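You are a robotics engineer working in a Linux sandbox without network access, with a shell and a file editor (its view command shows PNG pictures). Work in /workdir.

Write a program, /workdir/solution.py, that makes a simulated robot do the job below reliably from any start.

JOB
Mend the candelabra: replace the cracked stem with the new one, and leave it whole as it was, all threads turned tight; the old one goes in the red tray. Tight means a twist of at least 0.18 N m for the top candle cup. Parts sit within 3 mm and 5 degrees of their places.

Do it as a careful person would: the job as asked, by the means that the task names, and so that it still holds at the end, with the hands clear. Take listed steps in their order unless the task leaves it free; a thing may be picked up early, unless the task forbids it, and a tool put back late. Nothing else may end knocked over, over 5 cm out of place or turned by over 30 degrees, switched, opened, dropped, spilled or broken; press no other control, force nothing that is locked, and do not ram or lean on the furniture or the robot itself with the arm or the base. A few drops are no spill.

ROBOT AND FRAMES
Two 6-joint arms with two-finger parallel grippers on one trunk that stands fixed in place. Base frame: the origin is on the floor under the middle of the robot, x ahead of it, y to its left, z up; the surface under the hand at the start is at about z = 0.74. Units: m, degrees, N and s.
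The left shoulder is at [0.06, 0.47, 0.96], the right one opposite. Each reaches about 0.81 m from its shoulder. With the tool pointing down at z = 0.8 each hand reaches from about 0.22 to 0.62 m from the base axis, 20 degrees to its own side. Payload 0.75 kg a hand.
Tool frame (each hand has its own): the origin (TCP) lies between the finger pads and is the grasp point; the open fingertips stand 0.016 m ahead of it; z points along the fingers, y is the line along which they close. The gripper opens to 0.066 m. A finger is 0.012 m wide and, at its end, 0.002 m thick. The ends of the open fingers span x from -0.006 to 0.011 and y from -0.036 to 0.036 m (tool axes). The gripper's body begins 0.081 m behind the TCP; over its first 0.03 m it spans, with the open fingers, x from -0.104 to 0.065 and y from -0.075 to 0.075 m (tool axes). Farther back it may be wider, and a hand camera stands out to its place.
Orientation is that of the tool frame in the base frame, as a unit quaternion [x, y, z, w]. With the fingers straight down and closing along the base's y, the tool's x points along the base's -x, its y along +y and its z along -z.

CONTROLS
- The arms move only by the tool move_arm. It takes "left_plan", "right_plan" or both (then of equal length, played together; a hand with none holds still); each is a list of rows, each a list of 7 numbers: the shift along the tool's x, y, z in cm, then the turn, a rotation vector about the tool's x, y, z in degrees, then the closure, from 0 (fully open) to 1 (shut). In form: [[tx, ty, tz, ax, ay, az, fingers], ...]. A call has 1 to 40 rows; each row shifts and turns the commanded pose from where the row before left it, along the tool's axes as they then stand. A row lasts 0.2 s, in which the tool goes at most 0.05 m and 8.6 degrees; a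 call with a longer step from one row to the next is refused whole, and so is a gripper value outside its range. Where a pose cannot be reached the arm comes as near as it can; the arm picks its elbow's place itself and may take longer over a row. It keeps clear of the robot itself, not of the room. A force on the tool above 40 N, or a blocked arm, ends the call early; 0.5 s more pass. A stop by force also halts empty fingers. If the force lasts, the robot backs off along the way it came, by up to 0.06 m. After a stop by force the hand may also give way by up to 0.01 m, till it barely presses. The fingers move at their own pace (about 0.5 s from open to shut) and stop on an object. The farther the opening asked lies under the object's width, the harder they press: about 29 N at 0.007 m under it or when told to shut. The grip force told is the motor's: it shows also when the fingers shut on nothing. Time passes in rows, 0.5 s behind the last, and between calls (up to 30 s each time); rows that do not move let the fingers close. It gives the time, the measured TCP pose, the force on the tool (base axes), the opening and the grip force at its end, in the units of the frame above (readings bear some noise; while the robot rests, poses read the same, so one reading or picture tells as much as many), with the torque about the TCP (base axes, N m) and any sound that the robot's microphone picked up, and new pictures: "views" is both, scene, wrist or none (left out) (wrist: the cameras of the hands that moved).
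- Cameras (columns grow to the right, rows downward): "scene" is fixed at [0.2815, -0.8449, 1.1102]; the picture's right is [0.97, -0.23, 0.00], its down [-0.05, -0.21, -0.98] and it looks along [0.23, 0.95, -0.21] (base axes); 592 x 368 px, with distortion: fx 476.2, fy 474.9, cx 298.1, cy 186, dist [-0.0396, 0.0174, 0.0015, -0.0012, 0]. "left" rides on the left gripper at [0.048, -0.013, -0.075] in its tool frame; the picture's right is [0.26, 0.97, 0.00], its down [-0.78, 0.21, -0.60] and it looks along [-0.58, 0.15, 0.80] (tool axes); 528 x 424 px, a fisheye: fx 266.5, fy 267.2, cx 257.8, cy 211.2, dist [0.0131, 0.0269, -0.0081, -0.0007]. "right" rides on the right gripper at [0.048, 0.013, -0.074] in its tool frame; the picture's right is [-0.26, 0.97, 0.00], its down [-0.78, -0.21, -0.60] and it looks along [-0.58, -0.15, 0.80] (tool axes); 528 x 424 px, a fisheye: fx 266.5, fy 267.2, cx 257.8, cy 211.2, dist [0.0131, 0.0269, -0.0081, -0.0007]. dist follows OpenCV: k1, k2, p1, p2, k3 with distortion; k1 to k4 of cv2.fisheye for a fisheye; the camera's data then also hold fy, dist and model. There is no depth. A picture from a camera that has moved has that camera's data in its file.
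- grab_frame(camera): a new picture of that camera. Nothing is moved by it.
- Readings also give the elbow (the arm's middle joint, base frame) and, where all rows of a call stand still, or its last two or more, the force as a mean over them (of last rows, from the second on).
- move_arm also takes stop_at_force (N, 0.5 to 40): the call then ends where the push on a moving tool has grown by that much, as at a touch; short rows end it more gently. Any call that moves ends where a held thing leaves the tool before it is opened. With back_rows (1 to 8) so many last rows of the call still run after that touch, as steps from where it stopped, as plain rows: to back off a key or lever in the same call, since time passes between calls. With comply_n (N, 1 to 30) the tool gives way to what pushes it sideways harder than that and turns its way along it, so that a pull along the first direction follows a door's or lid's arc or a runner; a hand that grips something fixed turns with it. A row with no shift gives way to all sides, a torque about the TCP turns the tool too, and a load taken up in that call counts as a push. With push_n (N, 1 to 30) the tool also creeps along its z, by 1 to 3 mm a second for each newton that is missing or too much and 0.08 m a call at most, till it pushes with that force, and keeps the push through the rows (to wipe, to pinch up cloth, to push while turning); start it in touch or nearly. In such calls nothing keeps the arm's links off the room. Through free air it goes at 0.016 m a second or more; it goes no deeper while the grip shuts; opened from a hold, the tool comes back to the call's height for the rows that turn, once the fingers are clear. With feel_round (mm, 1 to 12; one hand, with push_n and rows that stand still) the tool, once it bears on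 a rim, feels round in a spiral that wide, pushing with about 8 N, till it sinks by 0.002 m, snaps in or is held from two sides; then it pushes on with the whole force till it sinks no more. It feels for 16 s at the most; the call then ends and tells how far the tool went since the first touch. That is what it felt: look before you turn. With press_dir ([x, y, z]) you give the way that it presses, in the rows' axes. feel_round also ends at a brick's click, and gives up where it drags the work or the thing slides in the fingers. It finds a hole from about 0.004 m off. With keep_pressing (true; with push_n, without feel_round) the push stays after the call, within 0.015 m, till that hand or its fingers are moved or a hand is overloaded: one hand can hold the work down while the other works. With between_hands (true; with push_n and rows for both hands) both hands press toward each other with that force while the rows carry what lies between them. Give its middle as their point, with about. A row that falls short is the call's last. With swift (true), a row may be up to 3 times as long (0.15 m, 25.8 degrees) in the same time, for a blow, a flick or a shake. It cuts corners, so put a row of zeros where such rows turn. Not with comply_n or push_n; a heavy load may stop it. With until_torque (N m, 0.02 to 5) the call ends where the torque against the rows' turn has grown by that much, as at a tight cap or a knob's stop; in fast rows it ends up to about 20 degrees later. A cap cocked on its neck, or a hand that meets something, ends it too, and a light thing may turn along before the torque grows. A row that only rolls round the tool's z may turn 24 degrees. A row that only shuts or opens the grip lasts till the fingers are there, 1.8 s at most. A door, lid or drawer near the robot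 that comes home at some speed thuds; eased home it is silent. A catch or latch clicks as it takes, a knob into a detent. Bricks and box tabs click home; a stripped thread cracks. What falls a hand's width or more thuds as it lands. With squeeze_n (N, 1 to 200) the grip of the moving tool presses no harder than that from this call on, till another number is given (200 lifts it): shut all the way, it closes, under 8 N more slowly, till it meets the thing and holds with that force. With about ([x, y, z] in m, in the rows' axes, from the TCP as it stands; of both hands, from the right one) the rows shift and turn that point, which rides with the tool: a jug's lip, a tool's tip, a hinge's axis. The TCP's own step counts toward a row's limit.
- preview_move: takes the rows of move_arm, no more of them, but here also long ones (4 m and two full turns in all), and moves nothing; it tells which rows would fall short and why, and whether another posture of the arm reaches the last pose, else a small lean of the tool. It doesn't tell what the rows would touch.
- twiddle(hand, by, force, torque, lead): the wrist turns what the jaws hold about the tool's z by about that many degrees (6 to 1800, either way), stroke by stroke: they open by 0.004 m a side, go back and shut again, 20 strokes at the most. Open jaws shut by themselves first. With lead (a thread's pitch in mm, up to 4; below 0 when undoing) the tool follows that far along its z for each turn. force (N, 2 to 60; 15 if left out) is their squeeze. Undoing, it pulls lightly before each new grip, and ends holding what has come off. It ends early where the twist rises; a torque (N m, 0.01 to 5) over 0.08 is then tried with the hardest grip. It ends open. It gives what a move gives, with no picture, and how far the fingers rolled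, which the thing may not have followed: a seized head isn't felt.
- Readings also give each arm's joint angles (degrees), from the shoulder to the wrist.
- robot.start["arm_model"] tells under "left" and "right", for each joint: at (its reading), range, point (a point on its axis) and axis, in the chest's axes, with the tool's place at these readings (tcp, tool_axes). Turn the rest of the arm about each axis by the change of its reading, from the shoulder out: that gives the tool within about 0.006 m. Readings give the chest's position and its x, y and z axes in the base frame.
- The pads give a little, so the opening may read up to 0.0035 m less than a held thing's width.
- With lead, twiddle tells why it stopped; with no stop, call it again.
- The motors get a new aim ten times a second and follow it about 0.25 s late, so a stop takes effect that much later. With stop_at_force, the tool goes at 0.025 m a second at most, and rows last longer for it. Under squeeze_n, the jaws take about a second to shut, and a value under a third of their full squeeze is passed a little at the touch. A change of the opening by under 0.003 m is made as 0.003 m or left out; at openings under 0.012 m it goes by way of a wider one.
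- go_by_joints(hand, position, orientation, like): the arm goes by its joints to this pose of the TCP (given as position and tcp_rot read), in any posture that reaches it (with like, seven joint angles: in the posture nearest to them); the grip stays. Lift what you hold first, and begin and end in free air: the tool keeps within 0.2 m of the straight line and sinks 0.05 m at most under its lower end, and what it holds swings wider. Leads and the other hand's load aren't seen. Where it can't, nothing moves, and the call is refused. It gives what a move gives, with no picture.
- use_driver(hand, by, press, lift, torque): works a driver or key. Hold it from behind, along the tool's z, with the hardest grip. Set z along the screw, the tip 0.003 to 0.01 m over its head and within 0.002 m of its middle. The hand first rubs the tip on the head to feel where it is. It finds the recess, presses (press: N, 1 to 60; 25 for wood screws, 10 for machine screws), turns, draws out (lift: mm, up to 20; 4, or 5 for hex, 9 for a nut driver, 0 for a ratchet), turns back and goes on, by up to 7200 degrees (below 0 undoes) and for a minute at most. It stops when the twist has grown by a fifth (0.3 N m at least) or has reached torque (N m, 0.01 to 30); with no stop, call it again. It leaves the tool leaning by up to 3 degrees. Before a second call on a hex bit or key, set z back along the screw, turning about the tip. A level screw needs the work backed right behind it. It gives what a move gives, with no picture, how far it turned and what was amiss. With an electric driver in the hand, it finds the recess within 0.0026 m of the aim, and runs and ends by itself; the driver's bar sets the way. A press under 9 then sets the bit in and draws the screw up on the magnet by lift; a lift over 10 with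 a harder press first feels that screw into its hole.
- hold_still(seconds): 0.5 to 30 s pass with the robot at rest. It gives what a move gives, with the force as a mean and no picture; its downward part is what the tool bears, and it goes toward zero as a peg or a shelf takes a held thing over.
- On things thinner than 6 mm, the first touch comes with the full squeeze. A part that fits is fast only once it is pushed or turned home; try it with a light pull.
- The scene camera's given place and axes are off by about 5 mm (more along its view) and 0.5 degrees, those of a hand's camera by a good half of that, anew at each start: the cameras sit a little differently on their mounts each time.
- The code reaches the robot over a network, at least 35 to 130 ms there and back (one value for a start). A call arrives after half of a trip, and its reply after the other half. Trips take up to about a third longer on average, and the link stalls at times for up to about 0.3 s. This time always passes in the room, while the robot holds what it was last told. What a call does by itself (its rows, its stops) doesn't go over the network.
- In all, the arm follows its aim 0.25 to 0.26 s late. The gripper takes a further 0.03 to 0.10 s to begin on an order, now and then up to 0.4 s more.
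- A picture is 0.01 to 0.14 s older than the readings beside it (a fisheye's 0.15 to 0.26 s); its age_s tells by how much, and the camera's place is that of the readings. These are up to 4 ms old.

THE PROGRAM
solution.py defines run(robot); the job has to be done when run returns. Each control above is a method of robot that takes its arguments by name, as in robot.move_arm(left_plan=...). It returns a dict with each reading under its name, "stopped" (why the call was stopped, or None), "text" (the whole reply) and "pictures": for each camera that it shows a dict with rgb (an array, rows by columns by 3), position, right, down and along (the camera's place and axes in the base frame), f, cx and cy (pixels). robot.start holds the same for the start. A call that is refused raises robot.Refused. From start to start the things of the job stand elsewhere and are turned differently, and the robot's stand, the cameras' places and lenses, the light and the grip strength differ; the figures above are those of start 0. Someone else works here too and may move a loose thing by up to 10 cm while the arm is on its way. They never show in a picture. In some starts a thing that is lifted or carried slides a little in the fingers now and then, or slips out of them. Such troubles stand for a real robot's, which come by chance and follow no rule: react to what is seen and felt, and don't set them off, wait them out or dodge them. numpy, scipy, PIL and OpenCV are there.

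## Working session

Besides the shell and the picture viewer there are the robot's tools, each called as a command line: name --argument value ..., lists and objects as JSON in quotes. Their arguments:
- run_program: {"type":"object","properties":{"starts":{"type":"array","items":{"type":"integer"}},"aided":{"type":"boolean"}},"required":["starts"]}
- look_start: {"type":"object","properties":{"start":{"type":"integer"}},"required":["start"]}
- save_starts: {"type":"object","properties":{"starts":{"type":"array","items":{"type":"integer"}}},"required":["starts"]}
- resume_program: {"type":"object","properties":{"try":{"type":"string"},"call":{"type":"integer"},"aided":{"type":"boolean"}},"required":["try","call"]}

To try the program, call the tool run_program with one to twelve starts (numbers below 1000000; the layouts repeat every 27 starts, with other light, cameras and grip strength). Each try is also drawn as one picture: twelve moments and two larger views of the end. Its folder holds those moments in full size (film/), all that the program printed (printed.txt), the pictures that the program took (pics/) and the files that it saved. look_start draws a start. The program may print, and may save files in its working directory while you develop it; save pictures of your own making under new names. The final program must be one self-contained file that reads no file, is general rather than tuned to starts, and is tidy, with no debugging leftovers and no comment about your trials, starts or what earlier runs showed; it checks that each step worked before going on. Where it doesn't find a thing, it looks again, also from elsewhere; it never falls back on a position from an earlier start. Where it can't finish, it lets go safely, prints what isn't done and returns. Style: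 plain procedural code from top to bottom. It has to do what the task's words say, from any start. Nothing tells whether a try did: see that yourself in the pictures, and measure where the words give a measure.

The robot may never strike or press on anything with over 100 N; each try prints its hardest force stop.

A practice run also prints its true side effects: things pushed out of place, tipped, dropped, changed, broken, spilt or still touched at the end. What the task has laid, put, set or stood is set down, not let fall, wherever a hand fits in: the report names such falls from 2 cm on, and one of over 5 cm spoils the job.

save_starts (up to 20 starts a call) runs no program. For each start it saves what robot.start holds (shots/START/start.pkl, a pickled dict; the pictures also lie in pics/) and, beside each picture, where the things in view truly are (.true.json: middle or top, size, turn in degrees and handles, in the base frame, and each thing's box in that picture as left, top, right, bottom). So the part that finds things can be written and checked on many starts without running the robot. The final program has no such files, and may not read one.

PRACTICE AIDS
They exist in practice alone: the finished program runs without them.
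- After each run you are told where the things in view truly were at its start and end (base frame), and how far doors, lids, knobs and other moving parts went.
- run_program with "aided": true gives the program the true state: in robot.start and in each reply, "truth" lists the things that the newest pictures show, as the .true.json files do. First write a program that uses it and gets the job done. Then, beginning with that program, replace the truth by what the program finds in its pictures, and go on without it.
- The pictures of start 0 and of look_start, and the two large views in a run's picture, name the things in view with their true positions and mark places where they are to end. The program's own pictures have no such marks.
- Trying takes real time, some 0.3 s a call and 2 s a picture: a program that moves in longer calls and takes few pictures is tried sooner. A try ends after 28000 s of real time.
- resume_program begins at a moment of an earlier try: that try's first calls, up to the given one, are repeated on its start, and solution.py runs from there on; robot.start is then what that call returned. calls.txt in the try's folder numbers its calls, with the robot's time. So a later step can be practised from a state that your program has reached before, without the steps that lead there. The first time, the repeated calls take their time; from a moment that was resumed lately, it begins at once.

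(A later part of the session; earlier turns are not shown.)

```bash
cd /workdir && cat src/b_vision.py
```

```text
# ---------------------------------------------------------------- shapes (in mm, as unions of convex pieces)

def solid(points, colour):
    points = np.array(points, float) * MM
    return Record(points=points, planes=np.unique(ConvexHull(points).equations.round(5), axis=0), colour=colour)


def lathed(profile, colour, sides=36, x=0.0):
    """A solid of revolution from (radius, height) pairs."""
    angles = np.arange(sides) * 2 * np.pi / sides
    return solid([(x + r * np.cos(a), r * np.sin(a), z) for r, z in profile for a in angles], colour)


def tube(a, b, radius):
    """A brass tube between two (x, z) points."""
    ball = [radius * rot_z(i * np.pi / 4) @ rot_y(j * np.pi / 4) @ UP for i in range(8) for j in range(5)]
    return solid([point + (x, 0, z) for x, z in (a, b) for point in ball], "brass")


def branch(side):
    """One arm of the arm piece with its saucer and candle cup."""
    bends = [(side * x, z) for x, z in [(13, 12), (34, 14), (49, 3), (66, 3), (75, 11), (76, 23)]]
    return [lathed([(21, 24.8), (20.7, 27)], "brass", 24, 76 * side),
            lathed([(14.1, 27), (14.1, 44)], "brass", 24, 76 * side),
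            lathed([(14.1, 44), (15.4, 46.9)], "brass", 24, 76 * side)] + [tube(a, b, 3.9) for a, b in zip(bends, bends[1:])]


def placed(shape, pos, rot=UPRIGHT):
    """A shape moved to a pose."""
    result = []
    for piece in shape:
        normals = piece.planes[:, :3] @ rot.T
        result.append(Record(points=piece.points @ rot.T + pos, colour=piece.colour,
                             planes=np.column_stack([normals, piece.planes[:, 3] - normals @ pos])))
    return result


TABLE = 0.74
ROD_HEIGHT = 185 * MM
FOOT = [lathed([(57.6, 0), (58, 1.4), (58, 3.5), (57.6, 6), (44, 12), (22, 19)], "brass", 48),
        lathed([(14.4, 22), (16.3, 25), (16.1, 28)], "brass")]
ROD = [lathed([(4, 28), (4, 185)], "steel", 24)]
STEM = [lathed([(11.5, 0), (18.3, 6), (23.7, 15), (25.9, 25), (26, 33), (25.3, 43), (21, 52), (16, 59.5), (11.2, 65)],
               "blue")]
COLLAR = [lathed([(15.6, 0), (17.7, 1.5), (17.7, 12.5), (15.8, 14)], "brass")]
ARMS = [lathed([(14.6, 0), (14.6, 24)], "brass")] + branch(1) + branch(-1)
BALL = [lathed([(10.2, 0), (16.2, 4.5), (19.2, 10), (19.9, 16), (19, 22), (15.6, 27.5), (9.8, 32)], "white")]
PAN = [lathed([(25.8, 0), (27.8, 1.2), (27.8, 10.8), (25.8, 12)], "brass", 12)]
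CUP = [lathed([(10.6, 0), (12.1, 1.2), (12.1, 12)], "brass"),
       lathed([(12.1, 12), (14.1, 14), (14.1, 33)], "brass"),
       lathed([(14.1, 33), (15.3, 36)], "brass")]
TRAY = [solid([(x + r * np.cos(a), y + r * np.sin(a), z) for x in (-48, 48) for y in (-48, 48)
               for r, z in ((10, 0), (12, 24)) for a in np.arange(16) * np.pi / 8], "red")]
FINGER_END = np.array([(-1.2, 0, 16), (5.8, 0.1, 16.4), (-1, 2, 16), (8.9, 0.3, 16.7),
                       (-26.1, 6.8, -54), (17.1, 3.2, -32), (18.7, 21.3, -32), (-12, 22, -54)])
FINGER_ROOT = np.array([(17, 3, -32), (19, 22, -32), (30, 4, -46), (30, 36, -46), (30, 4, -62), (30, 36, -62),
                        (-26, 7, -54), (-26, 30, -62)])
FINGERS = {side: [solid(points * (1, side, 1), "dark") for points in (FINGER_END, FINGER_ROOT)] for side in (1, -1)}


# ---------------------------------------------------------------- pictures

def look(arm):
    """A picture of the arm's camera with what is needed to measure in it."""
    picture = arm.robot.grab_frame(camera=arm.name)["pictures"][arm.name]
    return as_view(arm, picture)


def as_view(arm, picture):
    rgb = picture["rgb"].astype(np.float32)
    rgb *= 150 / max(np.percentile(rgb[::4, ::4, 1], 75), 10)
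    smooth = cv2.GaussianBlur(rgb, (0, 0), 0.6)
    opponent = smooth @ np.array([[1, 1, 1], [1.5, -1.5, 0], [1.2, 1.2, -2.4]], np.float32).T / 3
    view = Record(arm=arm, q=arm.q.copy(), gap=arm.gap, picture=picture, smooth=smooth, opponent=opponent, maps={})
    place_camera(view)
    return view


def place_camera(view):
    """Work out where the camera and the fingers were, by the arm's present calibration."""
    arm = view.arm
    view.tcp, view.tool = chain(arm, view.q + arm.offset)[:2]
    view.pos, view.rot = view.tcp + view.tool @ arm.eye, view.tool @ arm.eye_rot
    view.fingers = fingers_at(view.tcp, view.tool, view.gap)


def fingers_at(pos, rot, gap):
    return [piece for side in (1, -1) for piece in placed(FINGERS[side], pos + side * gap / 2 * rot[:, 1], rot)]


def fisheye_gain(picture, angle):
    k, square = picture["dist"], angle * angle
    return 1 + square * (k[0] + square * (k[1] + square * (k[2] + square * k[3])))


def project(view, points):
    """Pixels of points in the base frame."""
    picture, local = view.picture, (points - view.pos) @ view.rot
    off_axis = np.hypot(local[..., 0], local[..., 1]) + 1e-12
    angle = np.minimum(np.arctan2(off_axis, local[..., 2]), 1.6)
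    scale = angle * fisheye_gain(picture, angle) / off_axis
    return local[..., :2] * scale[..., None] * (picture["f"], picture["fy"]) + (picture["cx"], picture["cy"])


def camera_rays(picture, pixels):
    """Unit rays of pixels in the camera's own axes."""
    flat = (pixels - (picture["cx"], picture["cy"])) / (picture["f"], picture["fy"])
    angle = bent = norm(flat) + 1e-12
    for _ in range(8):
        angle = bent / fisheye_gain(picture, angle)
    return np.concatenate([flat * (np.sin(angle) / bent)[..., None], np.cos(angle)[..., None]], axis=-1)


def in_picture(view, pixels):
    rows, columns = view.smooth.shape[:2]
    centred = norm(pixels - (view.picture["cx"], view.picture["cy"])) < 1.08 * view.picture["f"]
    return centred & (pixels > 4).all(-1) & (pixels < (columns - 5, rows - 5)).all(-1)


def sample(image, pixels):
    """Image values at a 2-D array of pixels."""
    return cv2.remap(image, pixels.astype(np.float32), None, cv2.INTER_LINEAR, borderMode=cv2.BORDER_REPLICATE)


def tints(view):
    """Log ratios red to green and green to blue of each pixel."""
    logs = np.log(cv2.GaussianBlur(view.smooth, (0, 0), 0.8) + 6)
    return logs[..., :2] - logs[..., 1:]


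def colour_map(view, colour):
    """How well each pixel fits a colour, from 0 to 1, judged against the table's tint."""
    if colour not in view.maps:
        def above(value, edge, width):
            return np.clip(0.5 + (value - edge) / width, 0, 1)
        red, yellow = np.moveaxis(tints(view) - view.arm.table_tint, -1, 0)
        light = view.smooth.max(axis=2)
        if colour == "brass":
            fit = above(yellow, 0.3, 0.3) * above(-red, -0.55, 0.2)
        elif colour == "blue":
            fit = above(-yellow, 0.55, 0.25)
        elif colour == "red":
            fit = above(red, 0.45, 0.2) * above(-yellow, -0.1, 0.2)
        elif colour == "wood":
            fit = above(-abs(red), -0.1, 0.06) * above(-abs(yellow - 0.03), -0.15, 0.08) * above(light, 70, 20)
        elif colour == "dark":
            fit = above(-light, -70, 30)
        else:
            fit = above(-red - yellow, 0.12, 0.12) * above(yellow, -0.55, 0.2) * above(light, 45, 30)
        view.maps[colour] = fit.astype(np.float32)
    return view.maps[colour]


def edge_map(view):
    """Edge direction of each pixel as a doubled-angle vector, near length 1 on a clear edge."""
    if "edges" not in view.maps:
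        gx, gy = (cv2.Sobel(view.opponent, cv2.CV_32F, *order, scale=1 / 8) for order in ((1, 0), (0, 1)))
        xx, yy, xy = (cv2.GaussianBlur((a * b).sum(axis=2), (0, 0), 0.9) for a, b in ((gx, gx), (gy, gy), (gx, gy)))
        view.maps["edges"] = np.dstack([xx - yy, 2 * xy]) / (xx + yy + 12)[..., None]
    return view.maps["edges"]


# ---------------------------------------------------------------- fitting shapes to pictures

def hidden(eye, points, piece, margin):
    """Which points lie in or behind a convex piece, seen from the eye."""
    middle = piece.points.mean(axis=0)
    result = norm(np.cross(unit(points - eye), middle - eye)) < norm(piece.points - middle).max() + margin
    rate = (points[result] - eye) @ piece.planes[:, :3].T + 1e-15
    crossing = -(piece.planes[:, :3] @ eye + piece.planes[:, 3] - margin) / rate
    enters = np.where(rate < 0, crossing, 0).max(axis=1, initial=0)
    result[result] = enters < np.where(rate > 0, crossing, 1).min(axis=1, initial=1)
    return result


def outline(view, shape, blockers=(), spacing=2.5):
    """Visible silhouette of a placed shape: points, their pixels, outward normals and colours."""
    points, tangents, owner = [], [], []
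    for index, piece in enumerate(shape):
        rays = piece.points - view.pos
        ahead = unit(rays.mean(axis=0))
        right = unit(np.cross(view.rot[:, 1], ahead))
        flat = rays @ np.column_stack([right, np.cross(ahead, right)]) / np.maximum(rays @ ahead, MM)[:, None]
        loop = cv2.convexHull((1000 * flat).astype(np.float32), returnPoints=False).ravel()
        loop = np.r_[loop, loop[0]]
        length = np.r_[0, np.cumsum(norm(np.diff(unit(rays[loop]), axis=0)))] * view.picture["f"]
        part, side = np.modf(np.interp(np.arange(spacing / 2, length[-1], spacing), length, np.arange(len(loop))))
        a, b = piece.points[loop[side.astype(int)]], piece.points[loop[side.astype(int) + 1]]
        points.append(a + (b - a) * part[:, None])
        tangents.append(unit(b - a))
        owner.append(np.full(len(a), index))
    points, tangents, owner = map(np.concatenate, (points, tangents, owner))
    pixels = project(view, points)
    normals = unit(project(view, points + 1e-5 * tangents) - pixels)[:, ::-1] * (1, -1)
    seen = in_picture(view, pixels)
    for index, piece in enumerate(shape):
        seen &= (owner == index) | ~hidden(view.pos, points, piece, 0.4 * MM)
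    for piece in [*blockers, *view.fingers]:
        seen &= ~hidden(view.pos, points, piece, 1 * MM)
    colours = np.array([piece.colour for piece in shape])[owner]
    return Record(points=points[seen], pixels=pixels[seen], normals=normals[seen], colours=colours[seen])


def match_scores(view, line, shifts):
    """How well an outline fits the picture's edges and colours at each of some shifts."""
    if len(line.points) < 12:
        return np.zeros(len(shifts))
    pixels = project(view, line.points + shifts[:, None])
    nx, ny = line.normals.T
    edge = (sample(edge_map(view), pixels) * np.column_stack([nx * nx - ny * ny, 2 * nx * ny])).sum(axis=2)
    inside = np.zeros_like(edge)
    for colour in set(line.colours):
        own = line.colours == colour
        inside[:, own] = sample(colour_map(view, colour), pixels[:, own] - 2.5 * line.normals[own])
    return ((np.maximum(edge, -0.2) * (0.3 + 0.5 * inside) + 0.2 * inside) * in_picture(view, pixels)).mean(axis=1)


def score_at(view, shape, pos, rot, blockers=()):
    return match_scores(view, outline(view, placed(shape, pos, rot), blockers), np.zeros((1, 3)))[0]


def edge_offsets(view, line, reach):
    """For each outline point, the distance in pixels along its normal to the best edge, and that edge's weight."""
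    steps = np.arange(-reach - 1, reach + 1.01, 0.5)
    across = line.pixels[:, None] + line.normals[:, None] * steps[:, None]
    along = (line.normals[:, ::-1] * (1, -1))[:, None]
    profile = sum(sample(view.opponent, across + k * along) for k in (-1.2, 0, 1.2)) / 3
    slope = norm(profile[:, 2:] - profile[:, :-2])
    before, here, after = slope[:, :-2], slope[:, 1:-1], slope[:, 2:]
    peak = (here >= before) & (here > after)
    best = np.arange(len(peak)), (peak * np.sqrt(here) / (1 + (steps[2:-2] / reach) ** 2)).argmax(axis=1)
    between = (after - before)[best] / np.maximum((2 * here - before - after)[best], 1e-6)
    return steps[2:-2][best[1]] + 0.25 * np.clip(between, -1, 1), peak[best] * np.clip((here[best] - 1.5) / 4, 0, 1)


def refine(views, shape, pos, rot, slack, blockers=(), reaches=(4, 3, 2, 2, 2)):
    """Pull a shape's pose onto the edges in the views; slack holds its expected error in shift and turn."""
    moved = np.zeros(6)
    prior = 1 / np.square(slack)
    for reach in reaches:
        normal, pull, support = np.diag(prior), -prior * moved, []
        for view in views:
            line = outline(view, placed(shape, pos, rot), blockers)
            if len(line.points) < 12:
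                continue
            offset, weight = edge_offsets(view, line, reach)
            slope = ((project(view, line.points + 1e-5 * np.eye(3)[:, None]) - line.pixels) * line.normals).sum(2).T / 1e-5
            slope = np.hstack([slope, np.cross(line.points - pos, slope)])
            support.extend(weight * (abs(offset) < 1))
            weight = weight / (1 + (offset / (0.4 * reach)) ** 2) ** 2
            normal += slope.T @ (slope * weight[:, None])
            pull += slope.T @ (offset * weight)
        change = np.linalg.solve(normal, pull)
        moved += change
        pos, rot = pos + change[:3], turned(change[3:]) @ rot
    score = np.mean([score_at(view, shape, pos, rot, blockers) for view in views])
    return Record(pos=pos, rot=rot, score=score, support=np.mean(support) if support else 0.0, count=len(support))


def best_shift(view, shape, pos, rot, span, rise, blockers):
    """The shift of a shape, within span sideways and rise in height, at which it fits the view best."""
    line = outline(view, placed(shape, pos, rot), blockers, spacing=4)
    if len(line.points) < 12:
        return 0.0, pos
    middle = line.points.mean(axis=0)
    distance, ahead = norm(middle - view.pos), unit(middle - view.pos)
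    across = unit(np.cross(ahead, UP))
    pitch = 1.8 * distance / view.picture["f"]
    deep = pitch * distance / norm(np.cross(line.points - middle, ahead)).max()
    extent = np.hypot(span, rise)
    ticks = [size * np.arange(-int(extent / size), int(extent / size) + 1) for size in (pitch, pitch, min(deep, 2 * rise))]
    shifts = np.stack(np.meshgrid(*ticks), axis=-1).reshape(-1, 3) @ np.array([across, np.cross(across, ahead), ahead])
    shifts = shifts[(norm(shifts * FLAT) <= span) & (abs(shifts[:, 2]) <= rise)]
    scores = np.concatenate([match_scores(view, line, shifts[k:k + 2000]) for k in range(0, len(shifts), 2000)])
    return scores.max(), pos + shifts[scores.argmax()]


def locate(view, shape, pos, rots=(UPRIGHT,), span=8 * MM, rise=3 * MM, lean=0.3 * DEG, blockers=()):
    """Find a shape near a pose; rots lists the orientations to try."""
    trials = [(*best_shift(view, shape, pos, rot, span, rise, blockers), rot) for rot in rots]
    _, pos, rot = max(trials, key=lambda trial: trial[0])
    return refine([view], shape, pos, rot, [span, span, rise, lean, lean, 5 * DEG], blockers)


# ---------------------------------------------------------------- calibration

def calibrate_mount(arm, views):
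    """Find where the camera sits on the hand from the outline of the fingers."""
    steady = as_view(arm, dict(views[0].picture, rgb=np.max([view.smooth for view in views], axis=0)))
    steady.pos, steady.rot, steady.fingers = arm.eye, arm.eye_rot, []
    fingers = fingers_at(np.zeros(3), UPRIGHT, views[0].gap)
    ends, roots = fingers[::2], placed(fingers[1::2], 4 * MM * UP)
    _, shift = best_shift(steady, ends, np.zeros(3), UPRIGHT, 12 * MM, 10 * MM, roots)
    fit = refine([steady], ends, shift, UPRIGHT, [3 * MM] * 3 + [0.25 * DEG] * 3, placed(roots, shift))
    if fit.support < 0.6:
        raise GiveUp("the %s camera does not show its fingers" % arm.name)
    arm.eye, arm.eye_rot = fit.rot.T @ (arm.eye - fit.pos), fit.rot.T @ arm.eye_rot


def features(view):
    """Rays and descriptors of the distinct spots of the room in a view."""
    dark = cv2.morphologyEx((view.smooth.max(axis=2) < 65).astype(np.uint8), cv2.MORPH_OPEN, np.ones((5, 5)))
    grey = np.clip(view.smooth.mean(axis=2), 0, 255).astype(np.uint8)
    spots, marks = cv2.SIFT_create(900, contrastThreshold=0.015).detectAndCompute(grey, 1 - cv2.dilate(dark, np.ones((13, 13))))
    if len(spots) < 2:
        return np.zeros((2, 3)), np.zeros((2, 128))
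    rays = camera_rays(view.picture, np.array([spot.pt for spot in spots]) - 0.25)
    return rays, np.sqrt(marks / marks.sum(axis=1, keepdims=True))


def shared_rays(one, other):
    """Rays of the spots that two views both show."""
    distance = 2 - 2 * one[1] @ other[1].T
    order = np.argsort(distance, axis=1)
    index, first, second = np.arange(len(distance)), order[:, 0], order[:, 1]
    clear = (distance[index, first] < 0.6 * distance[index, second]) & (distance.argmin(axis=0)[first] == index)
    a, b = one[0][clear], other[0][first[clear]]
    if len(a) < 15:
        return a[:0], b[:0]
    _, agree = cv2.findEssentialMat(a[:, :2] / a[:, 2:], b[:, :2] / b[:, 2:], np.eye(3), cv2.RANSAC, 0.999, 0.005)
    agree = np.zeros(len(a), bool) if agree is None or agree.sum() < 14 else agree.ravel() > 0
    return a[agree], b[agree]


def calibrate_joints(arms, views, sightings=()):
    """Find the joint offsets at which rays to the same spots meet and all sightings of one upright thing agree.

    A sighting is (view, shape, fit). Returns the share of rays that meet, and the thing's place.
    """
    for view in views:
        if "spots" not in view.maps:
            view.maps["spots"] = features(view)
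    pairs = [(i, j, *shared_rays(views[i].maps["spots"], views[j].maps["spots"])) for i in range(len(views)) for j in range(i)]
    one, other = (np.concatenate([np.full(len(pair[2]), pair[k]) for pair in pairs]) for k in (0, 1))
    rays_one, rays_other = (np.concatenate([pair[k] for pair in pairs]) for k in (2, 3))
    traces = []
    for view, shape, fit in sightings:
        line = outline(view, placed(shape, fit.pos, fit.rot), spacing=4)
        traces.append((view, (line.points - fit.pos) @ fit.rot @ rot_z(-bearing(fit.rot[:, 0])), line))

    def camera(view, x):
        first = 0 if view.arm is arms[0] else 6
        pos, rot = chain(view.arm, view.q + x[first:first + 6] * DEG)[:2]
        return Record(picture=view.picture, pos=pos + rot @ view.arm.eye, rot=rot @ view.arm.eye_rot)

    def misses(x):
        cameras = [camera(view, x) for view in views]
        eyes, axes = np.array([c.pos for c in cameras]), np.array([c.rot for c in cameras])
        base = unit(eyes[one] - eyes[other])
        a, b = np.einsum("nij,nj->ni", axes[one], rays_one), np.einsum("nij,nj->ni", axes[other], rays_other)
        gap = (np.cross(a, b) * base).sum(axis=1) / np.hypot(norm(np.cross(a, base)), norm(np.cross(b, base)))
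        off_line = [((project(camera(view, x), points + x[12:] * MM) - line.pixels) * line.normals).sum(axis=1) / 2
                    for view, points, line in traces]
        return np.concatenate([gap * views[0].picture["f"], *off_line])

    def costs(x, scale):
        miss = misses(x)
        return np.r_[np.sign(miss) * np.sqrt(np.log1p((miss / scale) ** 2)), x[:12] / 3, (x[14] - TABLE / MM) / 0.5]

    place = np.median([fit.pos for _, _, fit in sightings], axis=0) if sightings else TABLE * UP
    x = np.r_[arms[0].offset / DEG, arms[1].offset / DEG, place / MM]
    for scale in (8, 2, 0.7):
        x = least_squares(costs, x, args=(scale,), ftol=1e-4).x
    for arm, offset in zip(arms, x[:12].reshape(2, 6) * DEG):
        arm.posture, arm.offset = arm.posture + offset - arm.offset, offset
        arm.pos, arm.rot = chain(arm, arm.q + offset)[:2]
    for view in views:
        place_camera(view)
    return np.sum(abs(misses(x)[:len(one)]) < 1) / max(len(one), 200), x[12:] * MM
```

```bash
cd /workdir && cat src/c_survey.py
```

```text
# ---------------------------------------------------------------- finding things on the table

CELL = 5 * MM
GRID = np.stack(np.meshgrid(np.arange(0.05, 0.8, CELL), np.arange(-0.5, 0.7, CELL), [TABLE], indexing="ij"), -1)[:, :, 0]
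GOOD_FIT = 0.42


def colour_votes(views, colour, points):
    """For each view: how well the points fit a colour, and how surely the view shows them."""
    pixels = [project(view, points) for view in views]
    shown = [in_picture(v, p) * (1 - sample(colour_map(v, "dark"), p)) for v, p in zip(views, pixels)]
    return np.array([sample(colour_map(v, colour), p) for v, p in zip(views, pixels)]), np.array(shown)


def likely_places(views, shape, allowed, count=5):
    """Places on the table where the shape's colours stand out from their surroundings."""
    match = np.zeros(GRID.shape[:2])
    for piece in shape:
        fit, shown = colour_votes(views, piece.colour, GRID + piece.points.mean(axis=0) * UP)
        share = (fit * shown).sum(axis=0) / (shown.sum(axis=0) + 0.3)
        size = np.ptp(piece.points[:, 0]) / CELL
        match += cv2.GaussianBlur(share, (0, 0), 0.25 * size) - cv2.GaussianBlur(share, (0, 0), 0.7 * size)
    places = []
    while len(places) < count and (match * allowed).max() > 0.04 * len(shape):
        places.append(GRID.reshape(-1, 3)[(match * allowed).argmax()])
        allowed = allowed & (norm(GRID - places[-1]) > 0.03)
    return places


def best_views(views, shape, pos, count):
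    """The views that show most of a shape's outline at a place."""
    return sorted(views, key=lambda view: -len(outline(view, placed(shape, pos), spacing=6).points))[:count]


def search(views, shape, allowed, rots=(UPRIGHT,)):
    """Find an upright shape anywhere on the allowed cells of the table, or return None."""
    found, best = None, GOOD_FIT
    for place in likely_places(views, shape, allowed):
        fits = [locate(view, shape, place, rots, 22 * MM, 10 * MM) for view in best_views(views, shape, place, 3)]
        fits.sort(key=lambda fit: -fit.score)
        score = np.mean([fit.score for fit in fits[:2]])
        if score > best:
            found, best = fits[0], score
    return found


def away_from(places, distance):
    """The cells of the table that are farther than a distance from all of some places."""
    return np.all([norm((GRID - place) * FLAT) > distance for place in places], axis=0)


def clear_room(views):
    """Distance of each cell from anything but bare table: for things to stand on, and for the hand to pass over."""
    fit, shown = colour_votes(views, "wood", GRID)
    bare = cv2.medianBlur((((fit * shown) > 0.6).sum(axis=0) >= 2).astype(np.uint8), 3)
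    passable = bare.copy()
    passable[:np.argmax(bare.mean(axis=1) > 0.5 * bare.mean(axis=1).max()) + 3] = 1
    return [cv2.distanceTransform(mask, cv2.DIST_L2, 5) * CELL for mask in (bare, passable)]


# ---------------------------------------------------------------- the first look round

# Radius from the shoulder, bearing, height and pitch of the hand.
LOOKOUTS = {"right": [(0.44, 66, 1.06, 76), (0.46, 52, 1.02, 46), (0.40, 28, 1.06, 66)],
            "left": [(0.36, -62, 1.06, 72), (0.40, -20, 1.06, 78), (0.36, -5, 1.04, 55), (0.34, -42, 1.02, 48)]}
COLUMN = FOOT + [piece for shape, seat in ((STEM, 28), (COLLAR, 93), (BALL, 131), (PAN, 163), (CUP, 175))
                 for piece in placed(shape, seat * MM * UP)]


def go_to_lookout(arm, radius, angle, height, pitch):
    pos = at_height(arm.shoulder + radius * heading(angle * DEG), height)
    glide(arm, pos, facing(arm, pos, pitch * DEG))


def stand_back(arm):
    go_to_lookout(arm, *LOOKOUTS[arm.name][-1])


def look_round(arm, aside=0):
    """Views of the table from the arm's lookouts, moved outward and up by aside."""
    views = []
    for radius, angle, height, pitch in LOOKOUTS[arm.name]:
        go_to_lookout(arm, radius + aside, angle, height + aside, pitch)
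        views.append(look(arm))
    return views


def learn_table_tint(arm, views):
    middle = GRID[50:110, 60:160]
    arm.table_tint = np.median(np.concatenate([sample(tints(view), project(view, middle))[in_picture(view, project(view, middle))]
                                               for view in views]), axis=0)


def close_ups(arm, foot):
    views = []
    for back, height, pitch in ((0.17, 0.93, 25), (0.09, 1.0, 62)):
        radius = min(norm((foot - arm.shoulder) * FLAT) - back, 0.53 + HAND * np.cos(pitch * DEG))
        go_to_lookout(arm, max(radius, 0.27), bearing(foot - arm.shoulder) / DEG, height if radius > 0.27 else 1.04, pitch)
        views.append(look(arm))
    return views


def new_part(name, shape, seat, width, weight, pitch, height, pad, yaws=(0,)):
    """A part that sits seat mm up the rod. It is gripped with the tool's point pad at a height on its axis."""
    return Record(name=name, shape=shape, seat=seat * MM, width=width * MM, weight=weight, pitch=pitch * DEG,
                  height=height * MM, pad=np.array(pad) * MM, yaws=[rot_z(yaw * DEG) for yaw in yaws],
                  pos=None, rot=UPRIGHT, mounted=True)


def new_job(robot):
    job = Record(left=new_arm(robot, "left"), right=new_arm(robot, "right"),
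                 old=new_part("cracked stem", STEM, 28, 52, 0, 25, 34, (3, 0, 5)),
                 new=new_part("new stem", STEM, 28, 52, 0, 25, 34, (3, 0, 5)),
                 collar=new_part("collar", COLLAR, 93, 35.4, 0, 72, 6, (3, 0, 13)),
                 branches=new_part("arm piece", ARMS, 107, 29.2, 0, 90, 10, (3, 0, 10), (-4, 0, 4)),
                 ball=new_part("ball", BALL, 131, 39.8, 0, 72, 16, (3, 0, 6)),
                 pan=new_part("drip pan", PAN, 163, 54.5, 0, 72, 6, (3, 0, 13), (-10, 0, 10)),
                 cup=new_part("candle cup", CUP, 175, 28.5, 0, 90, 17, (0, 0, 8)))
    job.parts = [job.old, job.new, job.collar, job.branches, job.ball, job.pan, job.cup]
    job.new.mounted = False
    return job


def search_round(arms, views, shape, name, allowed, rots=(UPRIGHT,)):
    """Search the views for a thing; where it isn't found, look round from elsewhere."""
    for aside in (0.04, -0.02, None):
        fit = search(views, shape, allowed, rots)
        if fit:
            return Record(pos=at_height(fit.pos, TABLE), rot=fit.rot)
        if aside is not None:
            views = [view for arm in arms for view in look_round(arm, aside)]
    raise GiveUp("the %s is nowhere to be seen" % name)


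def survey(job):
    """Calibrate both arms and find the candelabra, the new stem, the tray and the free table."""
    arms, views = [job.left, job.right], []
    for arm in reversed(arms):
        own = [as_view(arm, arm.robot.start["pictures"][arm.name])] + look_round(arm)
        learn_table_tint(arm, own)
        calibrate_mount(arm, own)
        views += own
    calibrate_joints(arms, views)
    job.foot = search_round(arms, views, COLUMN, "candelabra", GRID[..., 0] > 0).pos
    views += close_ups(job.right, job.foot)
    stand_back(job.right)
    views += close_ups(job.left, job.foot)
    for span in (25 * MM, 10 * MM):
        sightings = [(view, COLUMN, locate(view, COLUMN, job.foot, span=span, rise=span / 2, lean=2 * DEG)) for view in views]
        share, job.foot = calibrate_joints(arms, views, [s for s in sightings if s[2].score > GOOD_FIT])
    if share < 0.5:
        raise GiveUp("the arms' readings cannot be matched with their pictures")
    yaws = [rot_z(angle * DEG) for angle in range(0, 180, 3)]
    hub = job.foot + job.branches.seat * UP
    job.branches.rot = max(yaws, key=lambda rot: sum(score_at(view, ARMS, hub, rot) for view in views[-4:]))
    job.new.pos = search_round(arms, views, STEM, job.new.name, away_from([job.foot], 0.07)).pos
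    job.tray = search_round(arms, views, TRAY, "tray", away_from([job.foot], 0.07), yaws[:30:3])
    job.room, job.headroom = clear_room(views)


# ---------------------------------------------------------------- choosing where to set parts down

# The hand seen from above, as discs: distance outward from the TCP, and radius.
STEEP_HAND = [(-0.08, 0.055), (-0.02, 0.085), (0.06, 0.045)]
LOW_HAND = [(-0.07, 0.08), (-0.12, 0.08), (-0.2, 0.055)]
RIGHT_PITCH = 45 * DEG


def hand_discs(arm, pos, hand):
    return [(pos + along * unit((pos - arm.shoulder) * FLAT), radius) for along, radius in hand]


def part_discs(part, pos, lengthwise):
    if part.shape is ARMS:
        return [(pos + along * lengthwise, 0.022) for along in (-0.076, -0.038, 0, 0.038, 0.076)]
    return [(pos, part.width / 2)]


def clearance(discs, others):
    return np.min([norm((a - b) * FLAT) - r - s for a, r in discs for b, s in others], axis=0)


def clearance_on(room, discs):
    return np.min([sample(room, ((pos - GRID[0, 0]) / CELL)[..., 1::-1]) - radius for pos, radius in discs], axis=0)


def best_place(job, margins):
    """The cell whose smallest margin is the widest; among ample ones, one near the candelabra."""
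    margin = np.min(margins, axis=0)
    if margin.max() < -0.015:
        raise GiveUp("there is no room on the table")
    return GRID.reshape(-1, 3)[(np.minimum(margin, 0.025) - 0.02 * norm(GRID - job.foot)).argmax()]


def plan_places(job):
    """Choose the place where stems change hands, and one for each part that is still on the rod."""
    left, right = job.left, job.right
    radius, outward = norm((GRID - left.shoulder) * FLAT), unit((GRID - left.shoulder) * FLAT)
    tall = [(job.foot, 0.015), (job.new.pos, 0.015)]
    standing = [disc for part in job.parts if not part.mounted for disc in part_discs(part, part.pos, part.rot[:, 0])]
    low_hands = hand_discs(left, GRID, LOW_HAND) + hand_discs(right, GRID, LOW_HAND[:2])
    job.relay = best_place(job, [radius - 0.34, 0.64 - radius, 0.71 - norm((GRID - right.shoulder) * FLAT),
                                 job.room - 0.045, clearance_on(job.headroom, low_hands[:3]),
                                 clearance(low_hands + hand_discs(left, GRID, STEEP_HAND), tall),
                                 clearance(low_hands, standing)])
    kept_free = (hand_discs(left, job.relay, LOW_HAND + [(0, 0.05)]) + hand_discs(right, job.relay, [(-0.08, 0.06)])
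                 + hand_discs(left, job.foot, LOW_HAND[:2]))
    for part in (job.branches, job.collar, job.cup, job.ball, job.pan):
        if part is job.cup and job.branches.mounted:
            tall += part_discs(job.branches, job.foot, job.branches.rot[:, 0])
        if part.mounted:
            discs = part_discs(part, GRID, outward)
            part.place = best_place(job, [radius - 0.25, 0.57 + HAND * np.cos(part.pitch) - radius,
                                          job.room - 0.045, clearance_on(job.room, discs) - 0.01,
                                          clearance(discs, kept_free), clearance(discs + [(GRID, 0.045)], standing),
                                          clearance(hand_discs(left, GRID, STEEP_HAND), tall)])
            standing += part_discs(part, part.place, unit((part.place - left.shoulder) * FLAT))
```

```bash
cd /workdir && cat src/d_handle.py && cat dev/m1.py && cat dev/build.sh && cat dev/wrap.py 2>/dev/null; ls dev runs
```

```text
# ---------------------------------------------------------------- picking up and setting down

class Dropped(Exception):
    """A part has left the fingers."""


TRAVEL_HEIGHT = 1.0
STAND_OFF = 60 * MM


def stack(job, without=None):
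    """The shape of the foot with the parts that are on its rod now."""
    return FOOT + ROD + [piece for part in job.parts if part.mounted and part is not without
                         for piece in placed(part.shape, part.seat * UP, part.rot)]


def move(arm, pos, rot=None, **options):
    """Glide, and make sure that what the hand held is still in it."""
    stopped = glide(arm, pos, rot, **options)
    if arm.held and arm.gap < 0.6 * arm.held.width:
        raise Dropped()
    return stopped


def rise(arm, height=TRAVEL_HEIGHT, **options):
    if arm.pos[2] < height - 10 * MM:
        move(arm, *pose_for(arm, at_height(arm.pos, height), chain(arm, arm.posture)[1]), **options)


def travel(arm, pos, rot):
    """Go up, over everything on the table, and down to a pose."""
    rise(arm)
    move(arm, *pose_for(arm, at_height(pos, max(pos[2], TRAVEL_HEIGHT)), rot))
    if pos[2] < TRAVEL_HEIGHT:
        move(arm, pos, rot, step=0.02)


def sight(job, view, part, span):
    """Locate a part that stands on the table or sits on the rod, and note where it is."""
    rots = [yaw @ part.rot for yaw in part.yaws]
    fit = locate(view, part.shape, part.pos, rots, span, 4 * MM, 1 * DEG, placed(stack(job, part), job.foot))
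    if fit.score < GOOD_FIT:
        return False
    part.pos, part.rot = fit.pos, rot_z(bearing(fit.rot[:, 0]))
    return True


def grip_pose(arm, part, pitch, roll, back=0.0):
    """The TCP pose for gripping a part where it is, or some way back along the fingers."""
    if part.shape is ARMS:
        roll = wrapped(bearing(part.pos - arm.shoulder) - bearing(part.rot[:, 0]), np.pi)
    place = part.pos + part.height * UP
    return pose_for(arm, place, facing(arm, place, pitch, roll), part.pad + back * UP)


def reach_for(job, arm, part, pitch, roll=0.0):
    """Bring the open fingers round a part."""
    if part.mounted:
        part.pos = job.foot + part.seat * UP
    arm.closure = 0.0
    travel(arm, *grip_pose(arm, part, pitch, roll, STAND_OFF))
    if not sight(job, look(arm), part, 14 * MM):
        raise GiveUp("the %s is not where it was" % part.name)
    move(arm, *grip_pose(arm, part, pitch, roll, 0.6 * STAND_OFF), step=0.01)
    move(arm, *grip_pose(arm, part, pitch, roll, 1 * MM), step=0.008)


def close_on(job, arm, part):
    """Centre the open fingers on the part between them and grip it."""
    if not sight(job, look(arm), part, 7 * MM):
        raise GiveUp("the %s is not between the fingers" % part.name)
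    settle(arm, part.pos + part.height * UP - arm.rot @ part.pad, 1 * MM, 1.2 * MM, tries=3)
    set_gap(arm, 0)
    if abs(arm.gap - part.width) > 5 * MM:
        raise GiveUp("the fingers did not close on the %s" % part.name)
    arm.held = part
    part.hold = Record(pos=(part.pos - arm.pos) @ arm.rot * (1, 0, 1), rot=arm.rot.T @ part.rot)


def check_hold(arm):
    """Measure how the held part sits in the fingers. Returns the view."""
    part, view = arm.held, look(arm)
    rots = [view.tool @ part.hold.rot @ yaw for yaw in part.yaws]
    fit = locate(view, part.shape, view.tcp + view.tool @ part.hold.pos, rots, 6 * MM, 6 * MM, 2 * DEG)
    if fit.score < GOOD_FIT:
        raise Dropped()
    part.hold = Record(pos=(fit.pos - view.tcp) @ view.tool, rot=view.tool.T @ fit.rot)
    return view


def carry_pose(arm, pos, yaw=None):
    """The TCP pose that has the held part upright at pos."""
    hold = arm.held.hold
    pitch = np.arctan2(-hold.rot[2, 2], -hold.rot[0, 2])
    rot = facing(arm, pos, pitch)
    if yaw is not None:
        rot = rot_z(wrapped(yaw - bearing(rot @ hold.rot[:, 0]))) @ rot
    return pose_for(arm, pos, rot, hold.pos)


def let_go(arm):
    """Open the fingers and back away from the part."""
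    part, arm.held, arm.load = arm.held, None, 0.0
    set_gap(arm, part.width + 16 * MM)
    rot = chain(arm, arm.posture)[1]
    move(arm, *pose_for(arm, arm.pos - 45 * MM * rot[:, 2], rot), step=0.012)


def lift_off_rod(job, arm):
    part = arm.held
    part.mounted, arm.load = False, part.weight
    move(arm, *pose_for(arm, at_height(arm.pos + arm.rot @ part.hold.pos, TABLE + ROD_HEIGHT + 15 * MM),
                        chain(arm, arm.posture)[1], part.hold.pos), step=0.006)


def take_off(job, part):
    reach_for(job, job.left, part, part.pitch)
    close_on(job, job.left, part)
    lift_off_rod(job, job.left)


def pick_up(job, arm, part, pitch):
    reach_for(job, arm, part, pitch)
    close_on(job, arm, part)
    arm.load = part.weight


def set_down(job, arm, place):
    """Stand the held part at a place."""
    part = arm.held
    travel(arm, *carry_pose(arm, place + 70 * MM * UP))
    check_hold(arm)
    move(arm, *carry_pose(arm, place + 10 * MM * UP), step=0.015)
    move(arm, *carry_pose(arm, place - 2 * MM * UP), step=0.003, learn=False)
    part.pos, part.rot = at_height(arm.pos + arm.rot @ part.hold.pos, place[2]), rot_z(bearing(arm.rot @ part.hold.rot[:, 0]))
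    let_go(arm)


# ---------------------------------------------------------------- the thread

STROKE = 315 * DEG


def roll_to(arm, angle, step=23 * DEG, **options):
    """Turn the wrist alone."""
    turn = np.eye(6)[5] * (angle - arm.posture[5])
    count = int(abs(turn[5]) / step) + 1
    arm.posture = arm.posture + turn
    return send(arm, [arm.aim + turn * (k + 1) / count for k in range(count)], **options)


def unscrew(job):
    arm, cup = job.left, job.cup
    reach_for(job, arm, cup, cup.pitch, STROKE / 2)
    for stroke in range(12):
        close_on(job, arm, cup)
        roll_to(arm, -STROKE / 2)
        if stroke >= 7:
            start = arm.pos
            move(arm, *pose_for(arm, start + 7 * MM * UP, chain(arm, arm.posture)[1]), step=0.003, learn=False)
            if arm.force[2] > -6:
                return lift_off_rod(job, arm)
            move(arm, start, step=0.003, learn=False)
        arm.held = None
        set_gap(arm, cup.width + 16 * MM)
        roll_to(arm, STROKE / 2)
    raise GiveUp("the candle cup does not come off")
def run(robot):
    job = new_job(robot); left, right = job.left, job.right
    survey(job); plan_places(job)
    say('PLAN', mm(job.foot), dg(bearing(job.branches.rot[:, 0])), [(p.name, mm(p.place)[:2]) for p in job.parts[2:]], mm(job.relay))
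    unscrew(job); set_down(job, left, job.cup.place)
    for part in (job.pan, job.ball, job.branches, job.collar):
        take_off(job, part)
        if part is job.branches: job.yaw = bearing(part.rot[:, 0])
        check_hold(left); set_down(job, left, part.place); look(left)
    take_off(job, job.old); check_hold(left); set_down(job, left, job.relay); rise(left); go_to_lookout(left, *LOOKOUTS['left'][1])
    pick_up(job, right, job.old, RIGHT_PITCH); set_down(job, right, job.tray.pos + 4*MM*UP); look(right); rise(right); stand_back(right)
    pick_up(job, left, job.new, 72*DEG); set_down(job, left, job.relay)
    pick_up(job, left, job.new, job.new.pitch)
    more(job)
def more(job): pass
#!/bin/bash
# usage: build.sh "extra files" [replay_run upto]
cd /workdir
cat src/a_arm.py src/b_vision.py src/c_survey.py src/d_handle.py $1 > solution.py
if [ -n "$2" ]; then echo "REPLAY = ('$2', $3)" >> solution.py; else echo "REPLAY = ()" >> solution.py; fi
cat dev/wrap.py >> solution.py
python3 -m py_compile solution.py


# ======== dev wrapper: logging and replay
import sys as _sys, pickle as _pk, time as _time, traceback as _tb
class _Stop(BaseException): pass
class _Robot:
    def __init__(self, robot, replay=None, upto=0):
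        self._r = robot; self.log = []; self.n = 0; self.truth = {}; self.upto = upto
        self.old = _pk.load(open('/workdir/runs/%s/log.pkl' % replay, 'rb')) if replay else None
        self.start = self.old[0][2] if replay else dict(robot.start)
        self.log.append(('start', {}, self.start)); self.last = self.start
        self.Refused = robot.Refused if robot else type('Refused', (Exception,), {})
    def __getattr__(self, name):
        def call(**kw):
            if self.n < self.upto and self.n + 1 < len(self.old):
                nm, k, r = self.old[self.n + 1]
                if nm != name or [a for a in k if 'plan' in a] != [a for a in kw if 'plan' in a] or k.get('camera') != kw.get('camera'):
                    print('REPLAY MISMATCH at', self.n + 1, nm, name); raise _Stop()
            elif self._r is None: raise _Stop()
            else: r = dict(getattr(self._r, name)(**kw))
            self.n += 1; self.log.append((name, kw, r))
            if 'time_s' in r: self.last = r
            if r.get('truth') and name == 'grab_frame':
                ch = []
                for t in r['truth']:
                    o = self.truth.get(t['name']); self.truth[t['name']] = t
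                    if o and 'centre' in t and 'yaw' in t and (o['centre'], o['yaw'], o.get('tilt')) != (t['centre'], t['yaw'], t.get('tilt')): ch.append('%s %d %d %d y%d t%d' % (t['name'].replace('new stem', 'new').split()[-1], *np.round(np.array(t['centre'])*1000), t['yaw'], t.get('tilt') or 0))
                if ch: say('TRUTH', '; '.join(ch))
            extra = [l for l in r['text'].split('\n') if not l.startswith(('left', 'right', 'time_s', 'chest', 'taken'))]
            if r.get('stopped') or extra: say('!!', r.get('stopped'), extra)
            return r
        return call
def say(*a):
    print('[%d %.0fs]' % (_R.n, _R.last['time_s']), *a)
def mm(v): return (np.asarray(v)*1000).round(1)
def dg(v): return (np.asarray(v)/DEG).round(2)
def _hook(name, fn):
    if name not in globals(): return
    orig = globals()[name]
    def f(*a, **k):
        r = orig(*a, **k); fn(r, *a, **k); return r
    globals()[name] = f
_FITS = []
def _on_refine(r, views, shape, pos, rot, slack, blockers=(), **k):
    _FITS.append((_R.n, [(v.picture['rgb'], outline(v, placed(shape, r.pos, r.rot), blockers).pixels) for v in views]))
    say('  fit#%d' % (len(_FITS)-1), ''.join(v.arm.name[0] for v in views), '%s%d' % (shape[0].colour, len(shape)), mm(r.pos), 'tilt', dg(r.rot[:2, 2]).round(1), 'yaw %.0f sc %.2f sup %.2f n %d' % (bearing(r.rot[:, 0])/DEG, r.score, r.support, r.count))
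_hook('refine', _on_refine)
_hook('follow', lambda r, arm, path, **k: say('    mv', arm.name[0], len(path)-1, mm(arm.pos), 'err', mm(arm.pos-chain(arm, path[-1])[0]), 'q', dg(arm.q[3:]).round(0), 'F', arm.force.round(1), 'gap', mm(arm.gap)))
_hook('set_gap', lambda r, arm, gap, **k: say('    gap', arm.name[0], mm(gap), '->', mm(arm.gap), mm(arm.pos)))
_hook('calibrate_joints', lambda r, arms, views, *a: say('calib', r, [dg(a.offset) for a in arms]))
def _on_send(r, arm, aims, **k):
    e = _R.log[-1][2]
    if 'aim' in e: arm.aim = e['aim']
    else: e['aim'] = arm.aim.copy()
_hook('send', _on_send)
_hook('roll_to', lambda r, arm, *a, **k: say('    roll', dg(arm.q[5]), 'lag', dg(arm.aim[5]-arm.q[5]), mm(arm.pos), 'F', arm.force.round(1), 'Tz', arm.torque[2], 'gap', mm(arm.gap)))
_hook('check_hold', lambda r, arm: say('  HOLD', mm(arm.held.hold.pos), 'pitch %.1f side %.1f' % (np.arctan2(-arm.held.hold.rot[2, 2], -arm.held.hold.rot[0, 2])/DEG, arm.held.hold.rot[1, 2]/DEG)))
_run = run
def run(robot, replay=REPLAY):
    global _R
    np.set_printoptions(suppress=True, precision=3, linewidth=220)
    _R = _Robot(robot, *replay); t0 = _time.time(); out = _sys.stdout
    if robot: _sys.stdout = open('out.txt', 'w', buffering=1)
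    try: _run(_R)
    except _Stop: pass
    except Exception: out.write(_tb.format_exc()[-500:])
    finally:
        _sys.stdout = out
        if robot:
            _pk.dump(_R.log, open('log.pkl', 'wb'))
            idx = {id(p['rgb']): (i, c) for i, e in enumerate(_R.log) for c, p in e[2].get('pictures', {}).items()}
            _pk.dump([(n, [(idx.get(id(im), im), px) for im, px in vs]) for n, vs in _FITS], open('fits.pkl', 'wb'))
            print(''.join([l for l in open('out.txt') if not l.startswith('[')][-3:])[-400:], 'real %.0f s cpu %.0f' % (_time.time()-t0, _time.process_time()))
dev:
V2.pkl
ba.py
ba2.py
build.sh
e1.py
e2.py
e3.py
e4.py
e5.py
e6.py
e7.py
fing.py
fing2.py
fits.py
fric.py
kin.py
lib0.py
lib1.py
m.png
m1.py
mont.py
o.sh
offline.py
par.sh
prof.py
prof2.py
room_0.366_0.132.pkl
room_0.375_0.349.pkl
room_0.399_0.207.pkl
room_0.449_0.038.pkl
room_0.462_0.057.pkl
s1.py
scenes_a.png
scenes_b.png
scenes_c.png
t1.py
t2.py
t3.py
vis0.py
w.png
wrap.py
z.png

runs:
003_start1
004_start1
004_start2
005_start2
006_start11
007_start11
008_start11
009_start11
010_start11
011_start11
013_start27
013_start29
013_start30
013_start40
013_start43
013_start44
014_start29
```

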